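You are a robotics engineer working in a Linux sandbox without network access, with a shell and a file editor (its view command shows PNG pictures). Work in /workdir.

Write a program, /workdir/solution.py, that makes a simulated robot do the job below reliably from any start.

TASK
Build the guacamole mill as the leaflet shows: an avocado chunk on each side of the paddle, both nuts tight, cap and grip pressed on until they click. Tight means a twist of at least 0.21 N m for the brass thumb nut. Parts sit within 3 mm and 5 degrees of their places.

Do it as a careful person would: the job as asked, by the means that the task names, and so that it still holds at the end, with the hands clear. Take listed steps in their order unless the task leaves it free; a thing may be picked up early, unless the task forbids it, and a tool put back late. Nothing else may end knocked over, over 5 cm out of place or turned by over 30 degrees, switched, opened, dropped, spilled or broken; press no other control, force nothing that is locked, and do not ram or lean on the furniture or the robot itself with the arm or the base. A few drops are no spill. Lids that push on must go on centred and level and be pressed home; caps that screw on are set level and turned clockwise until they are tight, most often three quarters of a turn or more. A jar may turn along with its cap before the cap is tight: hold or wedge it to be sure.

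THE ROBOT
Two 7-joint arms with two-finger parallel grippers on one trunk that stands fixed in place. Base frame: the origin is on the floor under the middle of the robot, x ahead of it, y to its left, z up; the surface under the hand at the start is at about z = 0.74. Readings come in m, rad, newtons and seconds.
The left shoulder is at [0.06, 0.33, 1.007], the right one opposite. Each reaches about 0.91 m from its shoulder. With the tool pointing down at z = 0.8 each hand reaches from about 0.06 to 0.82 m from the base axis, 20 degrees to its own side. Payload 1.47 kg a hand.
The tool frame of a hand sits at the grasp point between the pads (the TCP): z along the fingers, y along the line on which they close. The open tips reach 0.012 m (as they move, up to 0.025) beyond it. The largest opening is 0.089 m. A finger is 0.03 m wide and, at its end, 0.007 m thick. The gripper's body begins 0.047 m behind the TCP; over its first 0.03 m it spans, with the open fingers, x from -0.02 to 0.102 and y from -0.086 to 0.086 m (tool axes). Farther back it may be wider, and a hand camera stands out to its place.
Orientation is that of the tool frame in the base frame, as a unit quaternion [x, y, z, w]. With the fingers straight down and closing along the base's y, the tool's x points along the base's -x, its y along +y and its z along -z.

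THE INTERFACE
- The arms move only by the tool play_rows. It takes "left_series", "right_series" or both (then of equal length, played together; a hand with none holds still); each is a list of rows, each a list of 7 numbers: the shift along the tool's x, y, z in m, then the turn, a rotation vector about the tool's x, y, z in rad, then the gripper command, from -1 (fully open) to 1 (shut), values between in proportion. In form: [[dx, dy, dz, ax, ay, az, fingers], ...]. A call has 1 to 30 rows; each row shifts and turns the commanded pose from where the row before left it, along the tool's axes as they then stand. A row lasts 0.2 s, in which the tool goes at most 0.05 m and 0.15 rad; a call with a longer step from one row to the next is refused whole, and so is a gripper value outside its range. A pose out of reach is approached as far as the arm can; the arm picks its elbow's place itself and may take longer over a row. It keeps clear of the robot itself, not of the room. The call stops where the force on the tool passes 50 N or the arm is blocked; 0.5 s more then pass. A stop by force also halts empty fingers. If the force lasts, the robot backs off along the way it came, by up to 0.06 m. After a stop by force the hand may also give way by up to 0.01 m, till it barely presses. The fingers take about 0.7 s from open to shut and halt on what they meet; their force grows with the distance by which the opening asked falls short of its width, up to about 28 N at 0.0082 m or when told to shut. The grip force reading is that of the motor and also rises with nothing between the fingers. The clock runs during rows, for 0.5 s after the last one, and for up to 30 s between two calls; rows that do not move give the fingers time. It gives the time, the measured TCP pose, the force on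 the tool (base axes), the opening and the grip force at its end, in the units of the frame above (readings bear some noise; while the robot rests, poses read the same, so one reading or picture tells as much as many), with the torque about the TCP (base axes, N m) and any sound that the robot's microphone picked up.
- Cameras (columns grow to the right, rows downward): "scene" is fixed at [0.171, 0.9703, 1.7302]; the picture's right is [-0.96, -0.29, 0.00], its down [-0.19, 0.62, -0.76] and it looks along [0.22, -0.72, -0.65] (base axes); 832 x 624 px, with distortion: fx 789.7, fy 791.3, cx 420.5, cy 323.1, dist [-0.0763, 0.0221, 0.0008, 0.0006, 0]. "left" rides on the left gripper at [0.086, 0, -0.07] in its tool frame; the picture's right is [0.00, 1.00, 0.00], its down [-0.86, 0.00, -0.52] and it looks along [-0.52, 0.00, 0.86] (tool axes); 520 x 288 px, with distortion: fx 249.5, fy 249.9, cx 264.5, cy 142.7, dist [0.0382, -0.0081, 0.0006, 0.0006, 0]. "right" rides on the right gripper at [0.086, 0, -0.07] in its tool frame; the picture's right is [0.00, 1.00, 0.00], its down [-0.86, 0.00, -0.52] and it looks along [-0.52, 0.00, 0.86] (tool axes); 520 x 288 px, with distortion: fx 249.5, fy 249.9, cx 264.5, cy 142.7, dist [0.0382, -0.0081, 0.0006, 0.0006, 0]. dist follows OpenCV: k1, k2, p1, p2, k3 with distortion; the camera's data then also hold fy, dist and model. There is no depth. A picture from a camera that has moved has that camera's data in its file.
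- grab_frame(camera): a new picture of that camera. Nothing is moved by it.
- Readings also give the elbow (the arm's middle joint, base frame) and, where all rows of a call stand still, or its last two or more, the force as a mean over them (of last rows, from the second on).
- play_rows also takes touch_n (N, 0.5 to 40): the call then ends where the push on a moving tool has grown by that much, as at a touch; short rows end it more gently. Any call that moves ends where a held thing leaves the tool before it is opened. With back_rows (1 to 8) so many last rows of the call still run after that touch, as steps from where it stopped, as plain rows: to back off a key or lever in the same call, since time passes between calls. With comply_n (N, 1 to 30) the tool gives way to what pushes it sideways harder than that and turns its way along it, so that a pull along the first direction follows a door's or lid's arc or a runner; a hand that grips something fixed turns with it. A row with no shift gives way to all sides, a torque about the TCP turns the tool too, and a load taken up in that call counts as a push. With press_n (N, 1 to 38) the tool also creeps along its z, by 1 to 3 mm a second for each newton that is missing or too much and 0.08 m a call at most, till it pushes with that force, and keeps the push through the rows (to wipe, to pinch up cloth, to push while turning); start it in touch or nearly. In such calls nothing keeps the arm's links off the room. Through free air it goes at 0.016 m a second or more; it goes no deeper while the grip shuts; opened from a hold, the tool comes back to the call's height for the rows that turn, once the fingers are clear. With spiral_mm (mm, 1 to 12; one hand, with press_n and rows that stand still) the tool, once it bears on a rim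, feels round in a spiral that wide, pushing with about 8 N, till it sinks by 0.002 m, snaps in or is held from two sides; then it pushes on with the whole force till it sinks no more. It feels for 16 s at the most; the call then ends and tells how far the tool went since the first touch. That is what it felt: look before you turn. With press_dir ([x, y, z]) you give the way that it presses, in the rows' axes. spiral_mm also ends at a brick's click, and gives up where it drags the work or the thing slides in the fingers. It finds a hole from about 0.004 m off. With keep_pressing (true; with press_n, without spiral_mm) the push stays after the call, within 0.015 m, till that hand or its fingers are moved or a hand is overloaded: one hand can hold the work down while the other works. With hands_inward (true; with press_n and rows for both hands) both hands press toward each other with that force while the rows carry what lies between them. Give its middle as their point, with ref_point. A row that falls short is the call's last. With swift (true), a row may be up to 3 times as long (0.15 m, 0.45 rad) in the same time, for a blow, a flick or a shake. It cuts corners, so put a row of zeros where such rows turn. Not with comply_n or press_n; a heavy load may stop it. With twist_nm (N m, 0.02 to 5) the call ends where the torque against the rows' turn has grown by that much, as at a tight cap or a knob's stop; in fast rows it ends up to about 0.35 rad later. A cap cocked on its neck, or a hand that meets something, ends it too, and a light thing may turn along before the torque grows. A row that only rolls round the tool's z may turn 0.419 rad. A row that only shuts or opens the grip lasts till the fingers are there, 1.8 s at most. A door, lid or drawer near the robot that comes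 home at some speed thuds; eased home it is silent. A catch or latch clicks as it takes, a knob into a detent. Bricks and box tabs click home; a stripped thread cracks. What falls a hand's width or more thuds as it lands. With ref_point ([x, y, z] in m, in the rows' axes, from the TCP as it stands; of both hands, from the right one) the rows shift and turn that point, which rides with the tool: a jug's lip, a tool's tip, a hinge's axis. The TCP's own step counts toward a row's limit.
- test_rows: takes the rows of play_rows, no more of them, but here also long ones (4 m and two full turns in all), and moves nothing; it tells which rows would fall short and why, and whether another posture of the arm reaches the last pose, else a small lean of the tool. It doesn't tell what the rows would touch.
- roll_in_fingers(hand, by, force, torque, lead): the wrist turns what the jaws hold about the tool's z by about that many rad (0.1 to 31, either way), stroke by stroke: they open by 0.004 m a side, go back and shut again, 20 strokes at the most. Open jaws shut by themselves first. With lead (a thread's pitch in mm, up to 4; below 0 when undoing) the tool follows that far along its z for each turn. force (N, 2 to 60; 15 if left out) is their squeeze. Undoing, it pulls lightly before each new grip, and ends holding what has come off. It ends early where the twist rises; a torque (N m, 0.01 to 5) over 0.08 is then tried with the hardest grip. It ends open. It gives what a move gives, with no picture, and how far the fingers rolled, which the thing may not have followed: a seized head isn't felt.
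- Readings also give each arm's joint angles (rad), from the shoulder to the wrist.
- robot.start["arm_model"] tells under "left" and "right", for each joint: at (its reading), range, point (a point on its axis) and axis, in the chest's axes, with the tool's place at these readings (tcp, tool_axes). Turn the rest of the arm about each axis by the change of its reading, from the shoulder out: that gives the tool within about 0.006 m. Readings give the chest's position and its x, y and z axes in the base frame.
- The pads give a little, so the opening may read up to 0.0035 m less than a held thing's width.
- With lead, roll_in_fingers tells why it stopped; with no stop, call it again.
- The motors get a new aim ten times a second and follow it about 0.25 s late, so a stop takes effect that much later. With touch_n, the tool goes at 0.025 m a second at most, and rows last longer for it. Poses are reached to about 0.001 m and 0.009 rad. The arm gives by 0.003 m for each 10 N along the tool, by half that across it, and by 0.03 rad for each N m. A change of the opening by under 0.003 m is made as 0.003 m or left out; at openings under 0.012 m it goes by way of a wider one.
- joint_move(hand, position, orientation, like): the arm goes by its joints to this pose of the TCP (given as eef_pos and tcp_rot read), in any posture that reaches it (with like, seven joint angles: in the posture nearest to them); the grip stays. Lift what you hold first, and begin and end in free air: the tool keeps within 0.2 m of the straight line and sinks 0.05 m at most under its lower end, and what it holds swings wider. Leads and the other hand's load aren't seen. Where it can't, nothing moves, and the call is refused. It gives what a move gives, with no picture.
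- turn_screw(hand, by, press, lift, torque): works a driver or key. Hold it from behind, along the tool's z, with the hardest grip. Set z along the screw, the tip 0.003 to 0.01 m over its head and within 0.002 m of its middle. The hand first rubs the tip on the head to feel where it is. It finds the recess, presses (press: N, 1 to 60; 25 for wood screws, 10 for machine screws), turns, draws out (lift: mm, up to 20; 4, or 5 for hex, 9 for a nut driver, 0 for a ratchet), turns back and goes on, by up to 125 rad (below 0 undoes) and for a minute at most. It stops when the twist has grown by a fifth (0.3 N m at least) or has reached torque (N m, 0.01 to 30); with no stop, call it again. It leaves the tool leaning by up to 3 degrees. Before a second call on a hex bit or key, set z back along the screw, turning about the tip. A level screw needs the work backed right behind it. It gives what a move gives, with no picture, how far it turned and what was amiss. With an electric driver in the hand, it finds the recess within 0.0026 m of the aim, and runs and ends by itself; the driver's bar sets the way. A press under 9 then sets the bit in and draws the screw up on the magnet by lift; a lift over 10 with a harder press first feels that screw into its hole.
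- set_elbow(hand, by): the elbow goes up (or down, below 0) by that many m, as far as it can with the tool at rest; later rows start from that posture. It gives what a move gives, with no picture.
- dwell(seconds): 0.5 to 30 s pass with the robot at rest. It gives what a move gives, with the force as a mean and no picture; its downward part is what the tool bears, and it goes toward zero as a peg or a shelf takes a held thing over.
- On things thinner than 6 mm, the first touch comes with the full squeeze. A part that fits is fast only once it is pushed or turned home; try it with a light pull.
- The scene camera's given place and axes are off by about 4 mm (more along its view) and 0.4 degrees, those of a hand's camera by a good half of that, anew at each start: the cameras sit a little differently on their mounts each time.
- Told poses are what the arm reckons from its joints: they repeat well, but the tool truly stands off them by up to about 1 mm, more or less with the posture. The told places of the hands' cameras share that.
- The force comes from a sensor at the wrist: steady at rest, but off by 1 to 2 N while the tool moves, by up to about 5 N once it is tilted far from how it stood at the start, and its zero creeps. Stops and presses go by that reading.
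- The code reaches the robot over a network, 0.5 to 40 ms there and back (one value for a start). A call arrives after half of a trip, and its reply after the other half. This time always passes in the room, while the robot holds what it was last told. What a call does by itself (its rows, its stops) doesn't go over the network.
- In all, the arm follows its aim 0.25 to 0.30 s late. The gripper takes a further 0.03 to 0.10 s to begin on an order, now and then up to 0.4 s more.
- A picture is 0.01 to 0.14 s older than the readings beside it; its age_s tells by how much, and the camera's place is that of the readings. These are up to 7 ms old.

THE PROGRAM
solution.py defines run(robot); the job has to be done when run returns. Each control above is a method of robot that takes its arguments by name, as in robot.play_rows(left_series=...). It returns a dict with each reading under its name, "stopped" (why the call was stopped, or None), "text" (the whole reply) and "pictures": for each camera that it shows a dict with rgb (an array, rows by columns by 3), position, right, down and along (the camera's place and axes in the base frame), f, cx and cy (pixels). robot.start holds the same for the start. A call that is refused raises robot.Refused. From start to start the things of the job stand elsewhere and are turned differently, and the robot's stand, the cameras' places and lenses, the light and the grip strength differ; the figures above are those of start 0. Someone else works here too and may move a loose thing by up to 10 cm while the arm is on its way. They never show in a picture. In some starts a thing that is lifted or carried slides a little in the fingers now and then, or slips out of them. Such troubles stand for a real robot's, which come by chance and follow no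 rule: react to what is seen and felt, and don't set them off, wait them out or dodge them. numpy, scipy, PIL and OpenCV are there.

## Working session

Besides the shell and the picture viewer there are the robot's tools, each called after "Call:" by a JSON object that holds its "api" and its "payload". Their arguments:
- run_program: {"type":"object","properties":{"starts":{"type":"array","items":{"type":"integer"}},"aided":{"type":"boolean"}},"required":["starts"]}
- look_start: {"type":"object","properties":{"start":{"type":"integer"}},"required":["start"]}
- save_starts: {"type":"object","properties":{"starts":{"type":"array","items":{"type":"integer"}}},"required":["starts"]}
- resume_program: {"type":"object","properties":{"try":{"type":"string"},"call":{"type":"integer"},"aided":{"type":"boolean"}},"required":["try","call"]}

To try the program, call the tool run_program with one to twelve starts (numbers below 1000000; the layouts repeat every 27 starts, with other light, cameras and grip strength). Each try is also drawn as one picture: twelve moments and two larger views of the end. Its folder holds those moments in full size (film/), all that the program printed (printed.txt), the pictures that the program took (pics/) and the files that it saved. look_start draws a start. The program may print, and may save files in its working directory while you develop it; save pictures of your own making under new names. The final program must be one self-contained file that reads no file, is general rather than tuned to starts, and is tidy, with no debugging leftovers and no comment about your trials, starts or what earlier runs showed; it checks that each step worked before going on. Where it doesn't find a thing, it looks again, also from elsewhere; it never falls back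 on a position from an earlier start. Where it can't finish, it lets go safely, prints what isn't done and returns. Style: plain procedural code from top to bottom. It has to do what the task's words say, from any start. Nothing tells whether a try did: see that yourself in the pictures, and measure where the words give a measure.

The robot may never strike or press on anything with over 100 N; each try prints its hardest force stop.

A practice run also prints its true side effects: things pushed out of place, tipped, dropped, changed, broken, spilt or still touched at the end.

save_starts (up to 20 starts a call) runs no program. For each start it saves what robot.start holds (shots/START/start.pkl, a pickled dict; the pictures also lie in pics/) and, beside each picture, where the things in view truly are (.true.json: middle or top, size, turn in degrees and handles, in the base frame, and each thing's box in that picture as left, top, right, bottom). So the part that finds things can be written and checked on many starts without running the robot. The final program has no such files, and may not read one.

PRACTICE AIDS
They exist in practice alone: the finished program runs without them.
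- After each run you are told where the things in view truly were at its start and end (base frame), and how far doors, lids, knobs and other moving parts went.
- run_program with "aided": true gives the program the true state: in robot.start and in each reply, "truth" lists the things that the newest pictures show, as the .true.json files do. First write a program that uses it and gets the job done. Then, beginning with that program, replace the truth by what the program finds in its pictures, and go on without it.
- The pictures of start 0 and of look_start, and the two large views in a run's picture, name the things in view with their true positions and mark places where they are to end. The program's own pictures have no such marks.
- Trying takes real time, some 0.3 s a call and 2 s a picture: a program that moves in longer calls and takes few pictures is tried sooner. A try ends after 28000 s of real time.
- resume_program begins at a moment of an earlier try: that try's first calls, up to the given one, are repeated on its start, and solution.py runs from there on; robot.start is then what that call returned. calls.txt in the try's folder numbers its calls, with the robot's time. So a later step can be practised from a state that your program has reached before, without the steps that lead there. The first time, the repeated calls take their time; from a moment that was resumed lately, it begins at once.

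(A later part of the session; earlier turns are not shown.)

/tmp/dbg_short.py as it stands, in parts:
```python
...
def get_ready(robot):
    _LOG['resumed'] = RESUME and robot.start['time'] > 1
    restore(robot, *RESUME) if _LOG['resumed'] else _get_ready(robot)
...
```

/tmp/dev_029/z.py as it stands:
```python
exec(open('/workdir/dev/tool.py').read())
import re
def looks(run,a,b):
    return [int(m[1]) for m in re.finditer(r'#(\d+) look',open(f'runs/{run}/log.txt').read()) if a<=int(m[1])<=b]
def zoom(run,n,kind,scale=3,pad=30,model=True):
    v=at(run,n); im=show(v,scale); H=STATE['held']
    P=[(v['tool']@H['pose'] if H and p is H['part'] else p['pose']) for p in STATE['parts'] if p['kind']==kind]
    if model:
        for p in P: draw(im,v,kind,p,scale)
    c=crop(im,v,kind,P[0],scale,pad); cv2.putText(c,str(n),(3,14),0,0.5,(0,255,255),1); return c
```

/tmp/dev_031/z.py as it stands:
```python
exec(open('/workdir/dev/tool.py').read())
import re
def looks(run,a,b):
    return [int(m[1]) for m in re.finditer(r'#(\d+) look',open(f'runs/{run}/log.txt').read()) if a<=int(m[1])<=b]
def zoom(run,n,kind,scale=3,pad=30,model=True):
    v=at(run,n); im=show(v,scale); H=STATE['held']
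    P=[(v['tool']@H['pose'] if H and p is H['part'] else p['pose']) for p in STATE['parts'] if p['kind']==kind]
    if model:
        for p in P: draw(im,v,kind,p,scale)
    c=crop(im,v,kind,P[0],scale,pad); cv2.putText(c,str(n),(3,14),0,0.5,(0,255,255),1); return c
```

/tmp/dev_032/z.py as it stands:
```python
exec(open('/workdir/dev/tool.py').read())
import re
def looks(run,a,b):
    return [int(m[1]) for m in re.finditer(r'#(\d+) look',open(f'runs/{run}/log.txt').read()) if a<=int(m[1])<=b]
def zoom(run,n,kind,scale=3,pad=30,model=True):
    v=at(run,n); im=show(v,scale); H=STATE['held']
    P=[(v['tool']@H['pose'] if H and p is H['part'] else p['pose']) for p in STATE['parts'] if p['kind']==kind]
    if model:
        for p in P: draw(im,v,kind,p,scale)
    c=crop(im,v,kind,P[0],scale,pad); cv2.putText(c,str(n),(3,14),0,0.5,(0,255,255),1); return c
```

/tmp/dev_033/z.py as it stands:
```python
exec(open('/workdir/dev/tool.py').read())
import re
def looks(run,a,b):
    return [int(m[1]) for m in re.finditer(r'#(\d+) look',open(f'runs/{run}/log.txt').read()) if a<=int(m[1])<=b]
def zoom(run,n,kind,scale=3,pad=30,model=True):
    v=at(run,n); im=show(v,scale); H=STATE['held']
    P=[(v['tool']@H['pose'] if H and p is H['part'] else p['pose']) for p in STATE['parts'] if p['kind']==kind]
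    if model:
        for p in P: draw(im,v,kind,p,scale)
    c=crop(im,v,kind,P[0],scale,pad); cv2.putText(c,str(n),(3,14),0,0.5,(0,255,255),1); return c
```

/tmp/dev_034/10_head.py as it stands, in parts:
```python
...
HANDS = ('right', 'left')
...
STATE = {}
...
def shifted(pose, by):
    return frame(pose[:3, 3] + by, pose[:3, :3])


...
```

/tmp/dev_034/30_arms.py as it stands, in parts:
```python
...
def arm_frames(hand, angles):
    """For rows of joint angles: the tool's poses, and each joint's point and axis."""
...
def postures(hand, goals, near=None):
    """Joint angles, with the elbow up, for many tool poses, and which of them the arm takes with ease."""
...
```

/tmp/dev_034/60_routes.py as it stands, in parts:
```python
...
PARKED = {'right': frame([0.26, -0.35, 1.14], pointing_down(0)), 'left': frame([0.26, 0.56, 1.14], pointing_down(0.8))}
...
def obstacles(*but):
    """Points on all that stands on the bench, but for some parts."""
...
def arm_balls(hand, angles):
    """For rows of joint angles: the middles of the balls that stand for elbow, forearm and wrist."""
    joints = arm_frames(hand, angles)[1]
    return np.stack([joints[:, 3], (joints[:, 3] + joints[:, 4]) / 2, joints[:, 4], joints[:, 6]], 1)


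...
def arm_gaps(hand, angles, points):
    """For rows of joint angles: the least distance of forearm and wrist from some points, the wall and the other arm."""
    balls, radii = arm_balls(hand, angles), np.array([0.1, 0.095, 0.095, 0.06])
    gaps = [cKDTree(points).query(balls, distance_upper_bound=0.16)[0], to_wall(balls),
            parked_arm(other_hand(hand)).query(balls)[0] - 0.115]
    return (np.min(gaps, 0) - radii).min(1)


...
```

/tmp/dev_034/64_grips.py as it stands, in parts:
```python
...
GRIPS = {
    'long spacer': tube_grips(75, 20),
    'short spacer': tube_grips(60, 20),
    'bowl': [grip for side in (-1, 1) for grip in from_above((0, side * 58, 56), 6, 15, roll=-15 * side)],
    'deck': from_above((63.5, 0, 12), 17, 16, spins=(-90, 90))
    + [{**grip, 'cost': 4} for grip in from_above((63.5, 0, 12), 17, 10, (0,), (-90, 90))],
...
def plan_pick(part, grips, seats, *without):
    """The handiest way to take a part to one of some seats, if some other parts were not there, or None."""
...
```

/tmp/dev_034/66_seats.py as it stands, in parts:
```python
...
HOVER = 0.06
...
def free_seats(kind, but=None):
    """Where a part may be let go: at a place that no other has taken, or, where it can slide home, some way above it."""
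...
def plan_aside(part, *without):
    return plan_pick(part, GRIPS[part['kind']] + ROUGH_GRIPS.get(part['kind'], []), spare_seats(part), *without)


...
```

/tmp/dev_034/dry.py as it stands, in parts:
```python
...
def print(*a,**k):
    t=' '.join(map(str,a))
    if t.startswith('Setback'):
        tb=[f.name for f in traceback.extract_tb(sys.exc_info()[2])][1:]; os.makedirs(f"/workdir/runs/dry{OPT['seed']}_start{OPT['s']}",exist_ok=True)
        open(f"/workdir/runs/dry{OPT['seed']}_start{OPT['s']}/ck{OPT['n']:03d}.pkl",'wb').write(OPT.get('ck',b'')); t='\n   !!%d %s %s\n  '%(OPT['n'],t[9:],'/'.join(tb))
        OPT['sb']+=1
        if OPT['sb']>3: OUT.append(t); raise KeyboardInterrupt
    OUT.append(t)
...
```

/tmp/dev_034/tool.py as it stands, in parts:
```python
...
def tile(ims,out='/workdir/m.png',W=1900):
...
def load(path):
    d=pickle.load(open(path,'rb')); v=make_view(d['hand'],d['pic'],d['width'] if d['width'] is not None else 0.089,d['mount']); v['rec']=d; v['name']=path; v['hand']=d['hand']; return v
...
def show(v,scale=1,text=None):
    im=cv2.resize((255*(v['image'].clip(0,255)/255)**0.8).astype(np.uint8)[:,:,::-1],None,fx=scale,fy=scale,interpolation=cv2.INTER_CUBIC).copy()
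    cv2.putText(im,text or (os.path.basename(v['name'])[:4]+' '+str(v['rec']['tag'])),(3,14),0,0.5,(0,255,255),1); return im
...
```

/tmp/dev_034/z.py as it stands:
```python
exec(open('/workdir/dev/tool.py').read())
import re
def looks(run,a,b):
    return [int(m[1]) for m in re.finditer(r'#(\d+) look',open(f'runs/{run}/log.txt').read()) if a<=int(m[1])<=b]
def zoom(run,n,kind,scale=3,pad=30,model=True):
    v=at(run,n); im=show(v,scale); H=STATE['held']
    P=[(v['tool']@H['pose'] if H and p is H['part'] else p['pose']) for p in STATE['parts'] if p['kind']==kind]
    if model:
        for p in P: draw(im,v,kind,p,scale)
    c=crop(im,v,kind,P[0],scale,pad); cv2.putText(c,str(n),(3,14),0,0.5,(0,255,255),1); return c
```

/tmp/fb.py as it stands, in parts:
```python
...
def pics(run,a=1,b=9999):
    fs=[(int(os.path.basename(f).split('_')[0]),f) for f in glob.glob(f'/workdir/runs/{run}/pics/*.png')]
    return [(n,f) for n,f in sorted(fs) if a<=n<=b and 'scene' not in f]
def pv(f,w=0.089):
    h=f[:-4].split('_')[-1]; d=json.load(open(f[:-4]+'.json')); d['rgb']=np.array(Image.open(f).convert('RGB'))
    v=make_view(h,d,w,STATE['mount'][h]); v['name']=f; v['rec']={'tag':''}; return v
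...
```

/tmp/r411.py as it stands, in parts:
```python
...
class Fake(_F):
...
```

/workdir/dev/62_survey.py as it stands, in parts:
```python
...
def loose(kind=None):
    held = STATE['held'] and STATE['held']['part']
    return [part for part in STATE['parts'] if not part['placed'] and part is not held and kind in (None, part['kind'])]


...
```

```bash
cd /workdir; cat > /tmp/p416.py <<'E'
exec(open('/tmp/fb.py').read())
run='034_start416'; get_ready(Fake(416))
P=pics(run,645,772)
for n,f in P:
    v=pv(f); print(n,os.path.basename(f),'tool',v['tool'][:3,3],'z',v['tool'][:3,2],'x',v['tool'][:3,0])
tile([show(pv(f),0.72) for n,f in P])
E
python3 /tmp/p416.py; sed -n '596,690p' runs/034_start416/calls.txt | cut -c1-30 | paste - - - - -
```

```text
647 647_right.png tool [ 0.4681 -0.0599  1.0565] z [ 0.5179  0.0017 -0.8554] x [ 0.8554 -0.0026  0.5179]
651 651_right.png tool [ 0.2875 -0.2228  0.8565] z [-0.0053  0.5165 -0.8563] x [0.0019 0.8563 0.5165]
656 656_right.png tool [ 0.2991 -0.1793  0.8498] z [-0.0662 -0.0243 -0.9975] x [ 0.924   0.3758 -0.0705]
660 660_left.png tool [ 0.4688 -0.0589  1.0568] z [ 0.5157  0.0021 -0.8568] x [0.8568 0.0023 0.5157]
667 667_right.png tool [ 0.2875 -0.2211  0.8577] z [ 0.0017  0.5198 -0.8543] x [-0.0017  0.8543  0.5198]
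672 672_right.png tool [ 0.2997 -0.1787  0.8485] z [-0.066  -0.0236 -0.9975] x [ 0.9245  0.3746 -0.07  ]
676 676_left.png tool [ 0.469  -0.0595  1.0566] z [ 0.516  -0.0017 -0.8566] x [0.8566 0.0013 0.516 ]
684 684_right.png tool [ 0.2875 -0.2213  0.857 ] z [-0.0029  0.5183 -0.8552] x [0.0022 0.8552 0.5183]
689 689_right.png tool [ 0.2994 -0.1784  0.8494] z [-0.0673 -0.024  -0.9974] x [ 0.926   0.3707 -0.0714]
693 693_left.png tool [ 0.4694 -0.059   1.0561] z [ 0.5176  0.0049 -0.8556] x [ 0.8556 -0.0026  0.5176]
700 700_right.png tool [ 0.2884 -0.2211  0.8576] z [-0.0017  0.5191 -0.8547] x [-0.0017  0.8547  0.5191]
705 705_right.png tool [ 0.2998 -0.1788  0.8486] z [-0.0662 -0.025  -0.9975] x [ 0.9232  0.3778 -0.0707]
709 709_left.png tool [ 0.4695 -0.0594  1.0569] z [ 0.5194  0.     -0.8545] x [0.8545 0.001  0.5194]
717 717_right.png tool [ 0.2884 -0.2208  0.8572] z [-0.0052  0.5191 -0.8547] x [0.002  0.8547 0.5191]
722 722_right.png tool [ 0.2995 -0.1787  0.8494] z [-0.0682 -0.0245 -0.9974] x [ 0.928   0.3655 -0.0725]
726 726_left.png tool [ 0.4696 -0.0597  1.0568] z [ 0.5172  0.0058 -0.8558] x [ 0.8559 -0.0015  0.5172]
733 733_right.png tool [ 0.2881 -0.2211  0.8569] z [-0.0034  0.5208 -0.8537] x [0.001  0.8537 0.5208]
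738 738_right.png tool [ 0.2995 -0.1789  0.8483] z [-0.0618 -0.0211 -0.9979] x [ 0.9243  0.376  -0.0652]
742 742_left.png tool [ 0.4689 -0.0587  1.0571] z [ 0.5148  0.0023 -0.8573] x [0.8573 0.0028 0.5148]
746 746_left.png tool [ 0.2818 -0.1806  0.8431] z [ 0.5448 -0.0133 -0.8385] x [-0.7525 -0.449  -0.4818]
752 752_left.png tool [ 0.2832 -0.1813  0.7832] z [ 0.5444 -0.0059 -0.8388] x [-0.7462 -0.4601 -0.4811]
758 758_left.png tool [ 0.5067 -0.1059  1.0426] z [-0.0026 -0.8155 -0.5788] x [-0.004  -0.5787  0.8155]
770 770_left.png tool [ 0.4683 -0.0598  1.057 ] z [ 0.5157  0.002  -0.8568] x [ 0.8568 -0.0017  0.5157]
596 1304.0 s play_rows	597 1306.9 s joint_move	598 1313.4 s play_rows	599 1315.0 s play_rows	600 1315.0 s grab_frame
601 1318.5 s play_rows	602 1320.0 s joint_move	603 1323.8 s joint_move	604 1323.8 s grab_frame	605 1326.0 s joint_move
606 1327.8 s play_rows	607 1330.5 s play_rows	608 1334.0 s joint_move	609 1336.9 s joint_move	610 1338.4 s play_rows
611 1338.4 s grab_frame	612 1340.4 s play_rows	613 1343.3 s joint_move	614 1349.8 s play_rows	615 1351.6 s play_rows
616 1351.6 s grab_frame	617 1354.9 s play_rows	618 1356.4 s joint_move	619 1360.2 s joint_move	620 1360.2 s grab_frame
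621 1363.7 s joint_move	622 1366.2 s play_rows	623 1368.1 s play_rows	624 1371.4 s joint_move	625 1374.3 s joint_move
626 1375.8 s play_rows	627 1375.8 s grab_frame	628 1377.8 s play_rows	629 1380.7 s joint_move	630 1387.2 s play_rows
631 1388.8 s play_rows	632 1388.8 s grab_frame	633 1392.6 s play_rows	634 1394.1 s joint_move	635 1397.8 s joint_move
636 1397.8 s grab_frame	637 1400.1 s joint_move	638 1402.6 s play_rows	639 1404.5 s play_rows	640 1408.4 s joint_move
641 1411.2 s joint_move	642 1412.8 s play_rows	643 1412.8 s grab_frame	644 1414.8 s play_rows	645 1417.6 s joint_move
646 1424.2 s play_rows	647 1425.9 s play_rows	648 1425.9 s grab_frame	649 1429.4 s play_rows	650 1431.0 s joint_move
651 1434.7 s joint_move	652 1434.7 s grab_frame	653 1438.2 s joint_move	654 1440.7 s play_rows	655 1442.6 s play_rows
656 1445.9 s joint_move	657 1448.7 s joint_move	658 1450.3 s play_rows	659 1450.3 s grab_frame	660 1452.2 s play_rows
661 1455.2 s joint_move	662 1461.7 s play_rows	663 1463.2 s play_rows	664 1463.2 s grab_frame	665 1467.1 s play_rows
666 1468.8 s joint_move	667 1472.5 s joint_move	668 1472.5 s grab_frame	669 1475.0 s joint_move	670 1477.5 s play_rows
671 1479.4 s play_rows	672 1482.8 s joint_move	673 1485.6 s joint_move	674 1487.2 s play_rows	675 1487.2 s grab_frame
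676 1489.1 s play_rows	677 1492.0 s joint_move	678 1498.5 s play_rows	679 1500.3 s play_rows	680 1500.3 s grab_frame
681 1503.8 s play_rows	682 1505.2 s joint_move	683 1508.9 s joint_move	684 1509.0 s grab_frame	685 1512.7 s joint_move
686 1514.7 s play_rows	687 1516.4 s play_rows	688 1516.4 s grab_frame	689 1517.4 s play_rows	690 1519.3 s play_rows
```

View /workdir/m.png

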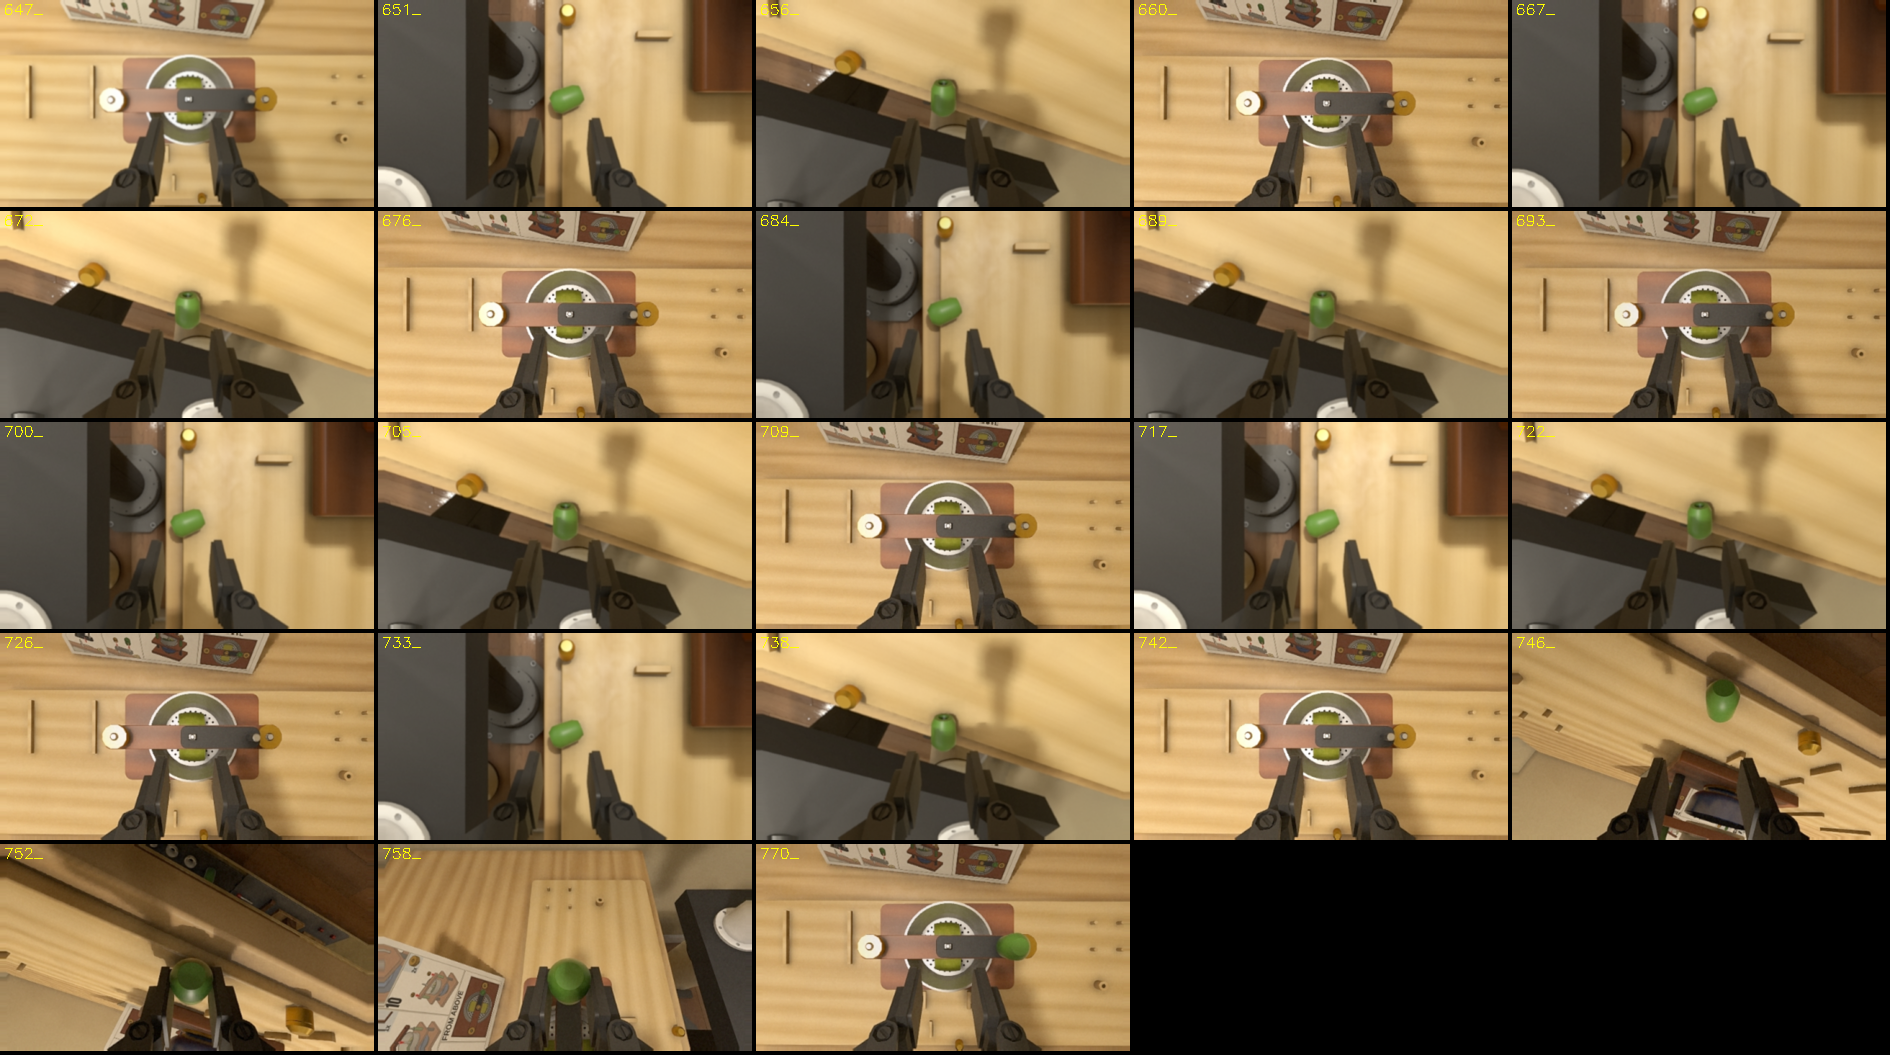

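```bash
cd /workdir; cat dev/64_grips.py dev/66_seats.py
```

```text
# ---------------------------------------------------------------- choosing a grip

def pinch(point, width, bite, pitch=0, aside=0, spin=0, roll=0, cost=0.0):
    """A way to hold a part: the pads close on a point of it, so far within their tips and aside (mm, degrees)."""
    axes = turn(Z * np.radians(spin)) @ turn(X * np.radians(roll)) @ pointing_down(0, np.radians(pitch))
    place = np.multiply(point, MM) - axes @ [aside * MM, 0, tip_reach(width * MM) - bite * MM]
    return {'pose': frame(place, axes), 'width': width * MM, 'cost': cost}


def from_above(point, width, depth, pitches=(0, -15, 15), spins=(0,), roll=0):
    """Pinches from above, in which the pads reach so deep under a point at the top of the part."""
    return [pinch(np.subtract(point, Z * (depth - 15 * abs(np.sin(np.radians(pitch))))), width, 0, pitch, 0, spin, roll,
                  cost=abs(pitch) / 10) for pitch in pitches for spin in spins]


def across(height, width, depth, pitches, cost=0):
    """Pinches for a turned part that lies on its side, in which a corner of the pads reaches so deep past its axis."""
    return [pinch((np.sign(pitch) * depth, 0, height), width, 0, pitch, 15 * np.sign(pitch * (90 - abs(pitch))),
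                  cost=cost + abs(abs(pitch) - 45) / 25 + 7 / depth) for pitch in pitches]


def by_the_tips(height, width):
    """Shallow pinches for a turned part that lies on its side where the fingers have little room."""
    return [pinch((0, 0, height), width, bite, pitch, aside, cost=2 + 5 / bite + (aside / 10) ** 2)
            for bite in (2.5, 5) for pitch in (-90, 90, 70, 110) for aside in (-17, -13, -8, 0, 8, 13, 17)]


def tube_grips(length, width):
    return (from_above((0, 0, length), width, 20) + across(length - 16, width, 7.5, (-45, 45, -60, 60, -30, 30, -75, 75))
            + across(8, width, 6, (-70, 70), cost=3))


GRIPS = {
    'long spacer': tube_grips(75, 20),
    'short spacer': tube_grips(60, 20),
    'bowl': [grip for side in (-1, 1) for grip in from_above((0, side * 58, 56), 6, 15, roll=-15 * side)],
    'deck': from_above((63.5, 0, 12), 17, 16, spins=(-90, 90))
    + [{**grip, 'cost': 4} for grip in from_above((63.5, 0, 12), 17, 10, (0,), (-90, 90))],
    'hopper': [grip for side in (-1, 1) for grip in from_above((0, side * 59, 66), 5, 17, roll=-12 * side)],
    'sieve': from_above((0, 0, 19), 22, 13),
    'paddle': from_above((0, 0, 106), 10, 30, (0,), range(0, 180, 15)) + from_above((0, 0, 106), 10, 25, (-15, 15), (0, 90))
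    + [grip for height in (76, 92) for grip in across(height, 10, 8.4 - height / 20, (45, 55, 37), cost=6)],
    'chunk': [pinch((x, 0, 19), 42, 4.5, pitch * side, 0, 90 + 90 * side)
              for x, pitch in ((-7, 13), (-7, 11), (-3, 8), (-5, 7), (-3, 6), (0, 4)) for side in (1, -1)],
    'bridge': from_above((0, 0, 14), 30, 11, spins=(90,)),
    'nut': from_above((0, 0, 14), 29, 11, (0,)),
    'crank': from_above((0, -24, 12), 24, 9.5, spins=(-90, 90)),
    'cap': from_above((0, 0, 18), 18, 14),
    'grip': from_above((0, 0, 35), 26, 20) + across(22, 26, 9.5, (-45, 45, -60, 60, -30, 30)),
}
# The grips by which a nut or the cap with some lean is turned a quarter toward upright.
TURNING_UP = {
    ('nut', 90): across(9.5, 29, 3, (45, -45)),
    ('nut', 180): [pinch((0, 0, 12), 29, 0, pitch, 15 * np.sign(pitch), cost=4) for pitch in (120, -120, 130, -130)],
    ('cap', 90): across(15, 18, 6.5, (-45, 45)),
}
# Further grips that serve only to set a part down where it is easier to take.
ROUGH_GRIPS = {
    'long spacer': [grip for height in (37, 60) for depth in (7.5, 3) for grip in across(height, 20, depth, (-90, 90))],
    'short spacer': [grip for depth in (7.5, 3) for grip in across(30, 20, depth, (-90, 90))],
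    'bridge': [grip for y in (-55, 55) for grip in from_above((0, y, 14), 30, 11, (0,), (-90, 90))]
    + [pinch((0, y, z), 30, 0, pitch, 0, 90, cost=4) for y, z, pitch in ((-90, 6, 50), (-97, 3, 36), (-100, 2, 30))],
    'chunk': from_above((-5, 0, 29), 42, 20, (0, -15, 15, -30, 30), (0, 180)),
    'nut': [pinch((0, 0, 9.5), 29, bite, pitch, aside, cost=4 / bite + abs(aside) / 10 + abs(pitch) / 60)
            for bite in (2.5, 5) for pitch in (0, 20, -20, 40, -40, 60, -60, 90, -90) for aside in (-9, 0, 9)]
    + TURNING_UP['nut', 180] + [pinch((0, 0, 11.5), 29, 0, 180, cost=4)],
    'cap': across(15, 18, 6.5, (-45, 45, -38, 38)) + across(13, 18, 6.5, (-30, 30)) + across(8, 18, 6.5, (-90, 90))
    + by_the_tips(7, 18) + [pinch((0, 0, 9), 18, 2.5, 0, aside, roll=90, cost=5) for aside in (-12, 0, 12)],
    'grip': across(22, 26, 9.5, (-90, 90)) + by_the_tips(23, 26),
}


def symmetries(kind, flips=False):
    """The turns that leave a kind of part looking the same."""
    traits = KINDS[kind]
    turns = [frame(axes=turn(Z * 2 * np.pi * k / traits['turns'])) for k in range(traits['turns'])]
    over = frame(Z * traits['height'], turn(X * np.pi))
    return turns + [over @ one for one in turns if flips and traits['flips']]


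def release_opening(width):
    """How far the fingers open to let go of a part; a wide part leaves little room."""
    return width + (0.008 if width < 0.04 else 0.004)


def best_seat(hand, kind, grip, seats, points, limit=np.inf):
    """For a part held in a grip: the cost, the part's pose and the tool's pose at the handiest of some seats."""
    best, pads = (limit, None, None), hand_boxes(grip['width'])[:4]
    for seat in sorted(seats, key=lambda seat: seat['cost']):
        if seat['cost'] < best[0] and ('place' in seat or hand in hands_for(seat['pose'][:3, 3])):
            poses = [seat['pose'] @ one @ grip['pose'] for one in symmetries(kind)]
            costs = judge(hand, poses, [release_opening(grip['width']), grip['width']], points, seat['rise']) + seat['cost']
            costs[[cost < best[0] and gap_to(points, pose, pads) < 0.5 * MM for pose, cost in zip(poses, costs)]] = np.inf
            if costs.min() < best[0]:
                best = (costs.min(), seat, poses[costs.argmin()])
    return best


def plan_pick(part, grips, seats, *without):
    """The handiest way to take a part to one of some seats, if some other parts were not there, or None."""
    kind, plans = part['kind'], []
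    points, others = obstacles(*without), obstacles(part, *without)
    stands = [part['pose'] @ one for one in symmetries(kind, flips=True)]
    for rank, hand in enumerate(hands_for(middle_of(part))):
        rank += STATE['failed'][kind, hand] ** 2 / 2
        for grip in sorted(grips, key=lambda grip: grip['cost']):
            least = min([plan['cost'] for plan in plans], default=np.inf) - grip['cost'] - rank
            at_seat = None
            options = [stand for stand in stands if (stand @ grip['pose'])[2, 2] < -0.45]
            for spare in (0.022, 0.012, 0.006) if options and least > 0 else ():
                costs = judge(hand, [stand @ grip['pose'] for stand in options],
                              [grip['width'] + spare, grip['width']], points, HOVER)
                costs += [2 * ((stand @ grip['pose'])[2, 0] < -0.4) for stand in options]
                if costs.min() < least:
                    at_seat = best_seat(hand, kind, grip, seats, others, least)[0] if at_seat is None else at_seat
                    cost = costs.min() + at_seat
                    if cost < least:
                        least = cost
                        plans.append({'cost': cost + grip['cost'] + rank, 'kind': kind, 'hand': hand, 'grip': grip,
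                                      'seats': seats, 'stand': options[costs.argmin()], 'opening': grip['width'] + spare})
    return min(plans, key=lambda plan: plan['cost'], default=None)


# ---------------------------------------------------------------- the places in the mill

RODS_AT = [(0, -92), (0, 92)]
# For each kind, in the leaflet's order: the part that shows where it goes, its spots on that part, its height there,
# and the heights above its place at which it may catch on the way down, each with the play that it has (all in mm).
PLACES = {
    'long spacer': ('base', RODS_AT, 22, {177: 0.8}),
    'bowl': ('base', [(0, 0)], 22, {5: 1.2}),
    'deck': ('base', [(0, 0)], 97, {102: 0.8}),
    'hopper': ('deck', [(0, 0)], -6, {18: 1.2}),
    'sieve': ('hopper', [(0, 0)], 3.5, {15: 1.2}),
    'paddle': ('sieve', [(0, 0)], 3.5, {16: 0.8}),
    'chunk': ('paddle', [(27.5, 0), (-27.5, 0)], 0, {}),
    'short spacer': ('deck', RODS_AT, 12, {90: 0.8}),
    'bridge': ('paddle', [(0, 0)], 71, {57: 2, 47: 1.2, 35.5: 0.7, 31: 0.8}),
    'nut': ('bridge', RODS_AT, 14, {16: 0.8}),
    'crank': ('paddle', [(0, 0)], 106, {22: 0.9, 12: 0.7}),
    'grip': ('crank', [(0, -62)], 12, {20: 0.8}),
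    'cap': ('crank', [(0, 0)], 12, {10: 0.8}),
}
ON_RODS = ('long spacer', 'deck', 'short spacer', 'bridge')
# For parts that fit only when rightly turned: how far from their middle a turn takes up their play.
LEVERS = {'deck': ROD_Y, 'bridge': ROD_Y, 'crank': 0.016}
PECKS = 45
# From how far over their places some parts may be let go, where the hand has no room lower down (mm).
DROPS = {'long spacer': (0, 20, 40, 60), 'short spacer': (0, 20, 40, 60), 'chunk': (2, 5, 9, 16, 20, 25, 30)}
# A chunk that has swung in the fingers may be let go a little tilted (rad).
TILTS = {'chunk': (0, -0.09, 0.09)}
# The heights over their places under which parts have found their way in, to be let go, turned or pressed (mm).
LOW_ENOUGH = {'bowl': 2.2, 'chunk': 8, 'nut': 11, 'cap': 4, 'grip': 6}
THREAD, TIGHT = 1.25 * MM, 0.3
# The crank hangs on the shaft's key by so much, without and with the cap, and turns on it by so much to either side (rad).
CRANK_SAGS, CRANK_PLAY = (0.087, 0.06), 0.05
SOFT_SQUEEZES = MM * np.array([2, 2.6, 3.2])
HOVER = 0.06
# The openings by which the fingers come down on the grip, with the lower one staying just under the crank.
SQUEEZE_OPENINGS = MM * np.array([74, 70, 66, 62, 58])
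# The room that the mill takes up as it grows.
MILL = np.vstack([slab(150, 230, 0, 109, spacing=12), lathe((64, 109), (64, 157)), slab(30, 220, 109, 199, spacing=12)])


def places(kind):
    """The poses of a kind of part in the finished mill."""
    guide, spots, z, _ = PLACES[kind]
    pose = placed(guide)[0]['pose']
    pointer = placed({'chunk': 'paddle', 'crank': 'paddle', 'nut': 'bridge'}.get(kind, 'deck')) or placed('base')
    level = turn(Z * wrap(heading_of(pointer[0]['pose']), np.pi))
    axes = pose[:3, :3] if guide == 'crank' else level
    if kind == 'chunk':
        pose = shifted(pose, (placed('deck')[0]['pose'] - pose)[:3, 3] * [0.5, 0.5, 0])
    return [frame(pose[:3, 3] + axes @ [x * MM, y * MM, z * MM], axes if kind == 'grip' else level @ turn(Z * np.pi * (x < 0)))
            for x, y in spots]


def free_seats(kind, but=None):
    """Where a part may be let go: at a place that no other has taken, or, where it can slide home, some way above it."""
    seats = []
    for index, pose in enumerate(places(kind)):
        if not any(part['place'] == index and part is not but for part in placed(kind)):
            for short in np.multiply(DROPS.get(kind, [0]), MM):
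                catches = {height * MM - short: room * MM for height, room in PLACES[kind][3].items()}
                rise = max([0.016 if kind == 'nut' else 0.04 - short, *catches]) + 0.018
                seats += [{'place': index, 'pose': shifted(pose, Z * short) @ frame(axes=turn(Y * tilt)), 'short': short,
                           'tilt': tilt, 'catches': catches, 'rise': rise, 'up': pose[:3, 2],
                           'cost': short * (5 if catches else 300) + 35 * abs(tilt)} for tilt in TILTS.get(kind, [0])]
    return seats


def serving_hands():
    """The hands that reach over the middle of the mill."""
    over = frame(apply(placed('base')[0]['pose'], Z * 0.26), pointing_down(0))
    return [hand for hand in HANDS if postures(hand, [over])[1][0]] or HANDS


def pick_cost(hand, kind, pose, points):
    """What it would cost to take a part with a pose in a grip that brings it to its place, or stands a nut or the cap up."""
    lean = 90 * round(lean_of(pose) / 90)
    grips = TURNING_UP.get((kind, lean), GRIPS[kind][:6])
    turns = symmetries(kind, flips=True)[::2 if KINDS[kind]['turns'] > 2 and lean != 90 else 1]
    tools = [pose @ one @ grip['pose'] for grip in grips for one in turns]
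    tools, width = [tool for tool in tools if tool[2, 2] < -0.45], GRIPS[kind][0]['width']
    return judge(hand, tools, [width + 0.012, width], points, HOVER).min() if tools else np.inf


def spare_seats(part):
    """Free spots on the bench where a part may be set down, as near to upright as it can, and be taken again with ease."""
    kind, found = part['kind'], []
    others = np.vstack([obstacles(part), apply(placed('base')[0]['pose'], MILL)])
    taken = cKDTree(np.vstack([others[others[:, 2] > BOARD_TOP + 2 * MM], body_of(part)])[:, :2])
    spots = apply(STATE['bench'], np.stack(np.meshgrid(np.arange(-0.21, 0.24, 0.01), np.arange(-0.5, 0.51, 0.01), [0]), -1))
    spots = spots.reshape(-1, 3)
    hands = serving_hands()
    reach = np.min([np.linalg.norm(spots[:, :2] - SHOULDERS[hand], axis=1) for hand in hands], 0)
    spots = spots[(reach > 0.26) & (reach < 0.66) & (taken.query(spots[:, :2])[0] > 0.03)]
    for lean in (0,) if lean_of(part['pose']) < 70 else (90, 180) if lean_of(part['pose']) > 135 else (0, 90):
        for heading in np.arange(4 if lean == 90 else max(1, 4 // KINDS[kind]['turns'])) * np.pi / 2:
            shape = resting(kind, np.zeros(3), heading, lean, 0)
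            plan = np.unique(np.round(apply(shape, KINDS[kind]['body'])[:, :2] / 0.008), axis=0) * 0.008
            points = spots[:, None] + np.c_[plan, np.zeros(len(plan))]
            room, beyond = taken.query(points[..., :2], distance_upper_bound=0.1)[0].min(1), off_board(points)
            costs = np.linalg.norm(spots - middle_of(part), axis=1) + 6 * np.exp(-room / 0.03)
            to_edges = apply(inverse(STATE['bench']), points)[..., :2].min(1) - [TABLE_EDGE + 0.025, WALL + 0.06]
            costs[(room < 0.016) | (beyond.max(1) > -0.006) & (beyond.min(1) < 0.015) | (to_edges.min(1) < 0)] = np.inf
            for _ in range(6):
                spot, cost = spots[costs.argmin()], costs.min()
                costs[np.linalg.norm(spots - spot, axis=1) < 0.06] = np.inf
                pose = shifted(shape, [*spot[:2], ground(spot)])
                hand = min(hands, key=lambda hand: np.linalg.norm(spot[:2] - SHOULDERS[hand]))
                if np.isfinite(cost):
                    cost += pick_cost(hand, kind, pose, others) + lean / (8 if kind in ('nut', 'cap') else 30)
                found += [(cost, pose)] if np.isfinite(cost) else []
    return [{'pose': shifted(pose, Z * short), 'short': short, 'catches': {}, 'rise': HOVER, 'up': Z, 'cost': cost + 100 * short}
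            for cost, pose in sorted(found, key=lambda pair: pair[0])[:20]
            for short in ((0, 0.005, 0.009, 0.012) if kind in ('nut', 'cap', 'bridge') else (0,))]


def plan_aside(part, *without):
    return plan_pick(part, GRIPS[part['kind']] + ROUGH_GRIPS.get(part['kind'], []), spare_seats(part), *without)


def first_to_move(part, plan_for):
    """The loose neighbour of a part without which there would be a plan for it, or None."""
    near = cKDTree(body_of(part))
    gaps = [(near.query(body_of(other))[0].min(), other) for other in loose() if other is not part]
    for gap, other in sorted(gaps, key=lambda pair: pair[0])[:3]:
        if gap < 0.07 and plan_for(other) and plan_aside(other):
            return other
    return None


def movable(part):
    """A part, if it can be set aside; else the neighbour that has to go before it, or None."""
    return part if plan_aside(part) else first_to_move(part, lambda other: plan_aside(part, other))


def in_the_way(part):
    """Which part to set aside, if there is no way to bring a part straight to its place: a neighbour or the part itself."""
    seats = free_seats(part['kind'])
    return first_to_move(part, lambda other: plan_pick(part, GRIPS[part['kind']], seats, other)) or movable(part)


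def under_deck():
    """A loose part to set aside, lest one should be out of reach under the deck's edge, or None."""
    deck = cKDTree(apply(places('deck')[0], DECK)[:, :2])
    under = [part for part in loose() if part['kind'] != 'deck' and deck.query(body_of(part)[:, :2])[0].min() < 0.042]
    return next(filter(None, map(movable, under)), None)
```

```bash
cd /workdir; cat runs/033_start335/printed.txt; grep -n -E "=====|SETBACK| plan | aside " runs/033_start335/log.txt | tail -22 | cut -c1-150; echo; grep -h " plan " runs/03[0-3]*/log.txt | awk '{print int($4)}' | sort -n | uniq -c | tr '\n' ';'; echo; grep -h " aside " runs/03[0-3]*/log.txt | awk '{print int($(NF-1))}' | sort -n | uniq -c | tr '\n' ';'
```

```text
Setback: the left hand was stopped (left hand): the held thing left the tool; the commanded pose is now the measured one.
Setback: the fingers did not close on the grip as they should.
Setback: the fingers did not close on the grip as they should.
Setback: the grip is no longer where it was.
Setback: the fingers did not close on the grip as they should.
Setback: the grip is no longer where it was.
The mill is built.
1088:1482.4 SETBACK the fingers did not close on the grip as they should 
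1091:1482.4 ===== grip checkpoint 665 real 1457
1110:1505.8 plan left 7.87 0.048 tool lean 47
1131:1534.2 SETBACK the fingers did not close on the grip as they should 
1134:1534.2 ===== grip checkpoint 690 real 1518
1153:1557.5 plan left 9.53 0.048 tool lean 47
1168:1571.4 SETBACK the grip is no longer where it was 
1171:1571.4 ===== grip checkpoint 709 real 1567
1190:1595.3 plan left 12.86 0.048 tool lean 47
1212:1625.8 SETBACK the fingers did not close on the grip as they should 
1215:1625.8 ===== grip checkpoint 735 real 1638
1234:1649.0 plan left 16.55 0.048 tool lean 47
1249:1664.8 SETBACK the grip is no longer where it was 
1252:1664.8 ===== grip checkpoint 754 real 1685
1271:1687.9 plan left 21.83 0.048 tool lean 33
1312:1729.3 ===== grip checkpoint 790 real 1768
1323:1735.2 ===== cap checkpoint 794 real 1776
1341:1760.7 plan right 2.49 0.04 tool lean 0
1382:1810.7 ===== cap checkpoint 831 real 1869
1391:1814.9 ===== grip checkpoint 834 real 1873
1414:1850.5 ===== crank checkpoint 855 real 1918
1424:1855.7 ===== grip checkpoint 859 real 1923

    194 0;    175 1;    150 2;     59 3;     17 4;     26 5;     41 6;     19 7;     10 8;      6 9;      2 10;      2 11;      2 12;      1 14;      1 15;      1 16;      1 20;      1 21;      1 24;
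     57 0;      9 1;     20 2;     12 3;     22 4;      9 5;     12 6;     10 7;      8 8;      3 9;      4 10;      2 12;      1 13;      1 14;      5 15;      1 16;      2 19;      2 20;      1 21;
```

```bash
cd /workdir; sed -n '1110,1131p;1271,1285p' runs/033_start335/log.txt | cut -c1-130; grep -n "^def at\b\|^def at(" -A14 dev/tool.py; cat > /tmp/g335.py <<'E'
exec(open('/workdir/dev/z.py').read())
def ck(run,n):
    d=pickle.load(open(f'/workdir/runs/{run}/ck{n:03d}.pkl','rb')); F=Fake(int(run.split('start')[1])%27); F.start.update(d.pop('start'))
    STATE.update({'missed':{h:[] for h in HANDS},**d},robot=F)
ck('033_start335',665)
q=postures('right',[PARKED['right']])[0]; J=arm_frames('right',q)[1][0]; print(q); print(J)
part=loose('grip')[0]
for n in range(6):
    plan=plan_pick(part,GRIPS['grip'],free_seats('grip')); goal=plan['stand']@plan['grip']['pose']
    for h in (HOVER,0):
        a=postures(plan['hand'],[shifted(goal,Z*h)])[0]; K=arm_frames(plan['hand'],a)[1][0]; B=arm_balls(plan['hand'],a)[0]
        up=np.linspace(J[1],J[3],9)
        print(plan['hand'],round(plan['cost'],1),goal[:3,2],a[0],'to upper arm',np.linalg.norm(B[:,None]-up,axis=2).min(1),'gap',arm_gaps(plan['hand'],a,obstacles()))
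    plan['grip']['cost']+=3
p=plan_aside(part); print('aside',p and (p['hand'],p['cost']))
E
OMP_NUM_THREADS=1 python3 /tmp/g335.py
```

```text
1505.8 plan left 7.87 0.048 tool lean 47
1505.8 route True 2
1509.5 #676 play r  [ 0.3001 -0.1784  1.0243] F [1.5, 0.0, -0.7] T [-0.01, 0.24, -0.01] w 0.0318 0.0  
1511.0 #677 join r  [ 0.26   -0.3498  1.1405] F [1.5, 0.0, -0.9] T [-0.01, 0.24, 0.0] w 0.0318 0.1  
1511.0 route True 2
1514.9 #678 join l  [ 0.4722 -0.0588  1.0561] F [1.0, -0.6, 0.4] T [0.07, 0.15, 0.05] w 0.0476 0.0  
1514.9 #679 look left
1514.9 measure deck 0.96 [ 0.5092 -0.061   0.849 ] [ 0.0004  0.0002 -0.    ] -179.9
1514.9 measure bridge 0.47 [ 0.5092 -0.0595  0.9208] [-0.0005 -0.     -0.    ] 0.1
1514.9 measure crank 0.65 [ 0.5096 -0.0595  0.9558] [ 0.     -0.0001  0.    ] -1.1
1514.9 route True 2
1517.2 #680 join l  [ 0.2764 -0.1826  1.0674] F [0.7, -0.4, 0.5] T [0.02, 0.12, 0.06] w 0.0476 0.1  
1519.8 #681 play l  [ 0.2755 -0.1833  0.9219] F [0.6, -0.4, 0.6] T [0.02, 0.12, 0.06] w 0.0476 0.1  {'left hand out of reach, appr
1519.8 #682 look left
1519.8 hover grip 1.0 [ 0.0002 -0.     -0.    ] 90
1520.6 #683 play l  [ 0.276  -0.1832  0.922 ] F [0.7, -0.3, 0.5] T [0.01, 0.12, 0.05] w 0.0476 0.0  {'left hand out of reach, appr
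1521.4 #684 play l {'touch_n': 4} [ 0.2759 -0.1832  0.922 ] F [0.6, -0.5, 0.6] T [0.03, 0.12, 0.08] w 0.0476 0.1  {'left hand out 
1528.0 #685 play l {'touch_n': 4} [ 0.2759 -0.1831  0.921 ] F [0.7, -0.2, 0.5] T [0.0, 0.12, 0.05] w 0.0476 0.1  
1531.9 #686 play l {'touch_n': 4} [ 0.2759 -0.1831  0.921 ] F [0.7, -0.5, 0.6] T [0.02, 0.14, 0.08] w 0.0476 0.0  
1533.1 #687 play l  [ 0.2759 -0.1831  0.921 ] F [0.6, -0.2, 0.3] T [0.0, 0.09, 0.04] w 0.0 20.1  
1534.2 #688 play l  [ 0.2759 -0.1831  0.921 ] F [0.5, -0.4, 0.3] T [0.02, 0.09, 0.06] w 0.0483 0.2  
1534.2 SETBACK the fingers did not close on the grip as they should 
1687.9 plan left 21.83 0.048 tool lean 33
1687.9 route True 2
1692.1 #765 play r  [ 0.2992 -0.1787  1.0243] F [1.8, 0.1, -1.2] T [-0.03, 0.28, 0.0] w 0.0318 0.1  
1693.7 #766 join r  [ 0.2591 -0.3506  1.1403] F [2.1, 0.4, -1.2] T [-0.06, 0.32, 0.0] w 0.0318 0.2  
1693.7 route True 2
1696.9 #767 join l  [ 0.4716 -0.0597  1.0572] F [0.6, -0.7, 0.5] T [0.08, 0.11, 0.07] w 0.0476 0.0  
1696.9 #768 look left
1696.9 measure deck 0.96 [ 0.5089 -0.0608  0.849 ] [ 0.0002  0.     -0.    ] 180.0
1696.9 measure bridge 0.45 [ 0.509  -0.0593  0.9209] [-0.0004 -0.     -0.    ] 0.1
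1696.9 measure crank 0.66 [ 0.5094 -0.0594  0.9559] [ 0.0001  0.0001 -0.    ] -1.0
1696.9 route True 2
1700.7 #769 join l  [ 0.2827 -0.1806  1.0431] F [0.7, -0.5, 0.5] T [0.05, 0.12, 0.04] w 0.0473 0.1  
1702.6 #770 play l  [ 0.2824 -0.1799  0.844 ] F [0.3, -0.8, 0.9] T [0.08, 0.11, 0.07] w 0.0476 0.0  
1702.6 #771 look left
1702.6 hover grip 0.92 [-0.0001 -0.     -0.0002] 90
113:def at(run,n,start=None):
114-    v=load(f'/workdir/runs/{run}/v{n:03d}.pkl'); r=v['rec']
115-    if 'robot' not in STATE: get_ready(Fake(int(run.split('start')[1])%27))
116-    STATE['parts'],STATE['held']=r['parts'],r['held']; STATE['battens']=r.get('battens') or []; STATE['wood'].update(r.get('wood') or {})
117-    STATE['bench']=r['bench'] if r.get('bench') is not None else r['parts'][0]['pose']
118-    return v
119-def pic(run,n,scale=1.2,model=True):
120-    v=at(run,n); im=show(v,scale)
121-    if model:
122-        for p in STATE['parts']:
123-            if STATE['held'] and p is STATE['held']['part']: draw(im,v,p['kind'],v['tool']@STATE['held']['pose'],scale,(0,0,255))
124-            else: draw(im,v,p['kind'],p['pose'],scale)
125-    return im
[[-0.0999 -0.8767  0.      2.2222 -0.0001  1.796  -0.0999]]
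[[ 0.06   -0.33    1.007 ]
 [ 0.06   -0.33    1.007 ]
 [-0.1641 -0.3075  1.1944]
 [-0.1308 -0.3109  1.2347]
 [ 0.1843 -0.3425  1.3867]
 [ 0.1843 -0.3425  1.3867]
 [ 0.2599 -0.35    1.2898]]
left 6.9 [ 0.7191  0.0871 -0.6895] [ 1.4384  0.4856  0.      1.8989 -0.9977  1.039   2.5849] to upper arm [0.4966 0.3502 0.2033 0.1828] gap [0.0047]
left 6.9 [ 0.7191  0.0871 -0.6895] [ 1.4297  0.6125  0.      1.8806 -1.0613  0.9781  2.6914] to upper arm [0.4682 0.3298 0.1974 0.2106] gap [0.0189]
left 8.1 [ 0.7191  0.0871 -0.6895] [ 1.4383  0.4853  0.      1.8993 -0.9978  1.0389 -0.5567] to upper arm [0.4967 0.3503 0.2034 0.1828] gap [0.0048]
left 8.1 [ 0.7191  0.0871 -0.6895] [ 1.4296  0.6122  0.      1.881  -1.0613  0.978  -0.4501] to upper arm [0.4682 0.3299 0.1975 0.2106] gap [0.0189]
left 9.8 [ 0.5402 -0.0277 -0.8411] [ 1.3139  0.3744  0.      2.0131 -0.8461  0.7591 -0.7474] to upper arm [0.5336 0.3966 0.2608 0.2129] gap [0.0088]
left 9.8 [ 0.5402 -0.0277 -0.8411] [ 1.3     0.503   0.      2.0026 -0.9563  0.6788 -0.6153] to upper arm [0.5052 0.3763 0.2543 0.2312] gap [0.0154]
left 9.9 [ 0.7191  0.0871 -0.6895] [ 1.4384  0.4856  0.      1.8989 -0.9977  1.039   2.5849] to upper arm [0.4966 0.3502 0.2033 0.1828] gap [0.0047]
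left 9.9 [ 0.7191  0.0871 -0.6895] [ 1.4297  0.6125  0.      1.8806 -1.0613  0.9781  2.6914] to upper arm [0.4682 0.3298 0.1974 0.2106] gap [0.0189]
left 11.1 [ 0.7191  0.0871 -0.6895] [ 1.4383  0.4853  0.      1.8993 -0.9978  1.0389 -0.5567] to upper arm [0.4967 0.3503 0.2034 0.1828] gap [0.0048]
left 11.1 [ 0.7191  0.0871 -0.6895] [ 1.4296  0.6122  0.      1.881  -1.0613  0.978  -0.4501] to upper arm [0.4682 0.3299 0.1975 0.2106] gap [0.0189]
left 12.8 [ 0.5402 -0.0277 -0.8411] [ 1.3139  0.3744  0.      2.0131 -0.8461  0.7591 -0.7474] to upper arm [0.5336 0.3966 0.2608 0.2129] gap [0.0088]
left 12.8 [ 0.5402 -0.0277 -0.8411] [ 1.3     0.503   0.      2.0026 -0.9563  0.6788 -0.6153] to upper arm [0.5052 0.3763 0.2543 0.2312] gap [0.0154]
aside ('right', np.float64(7.932905090373479))
```

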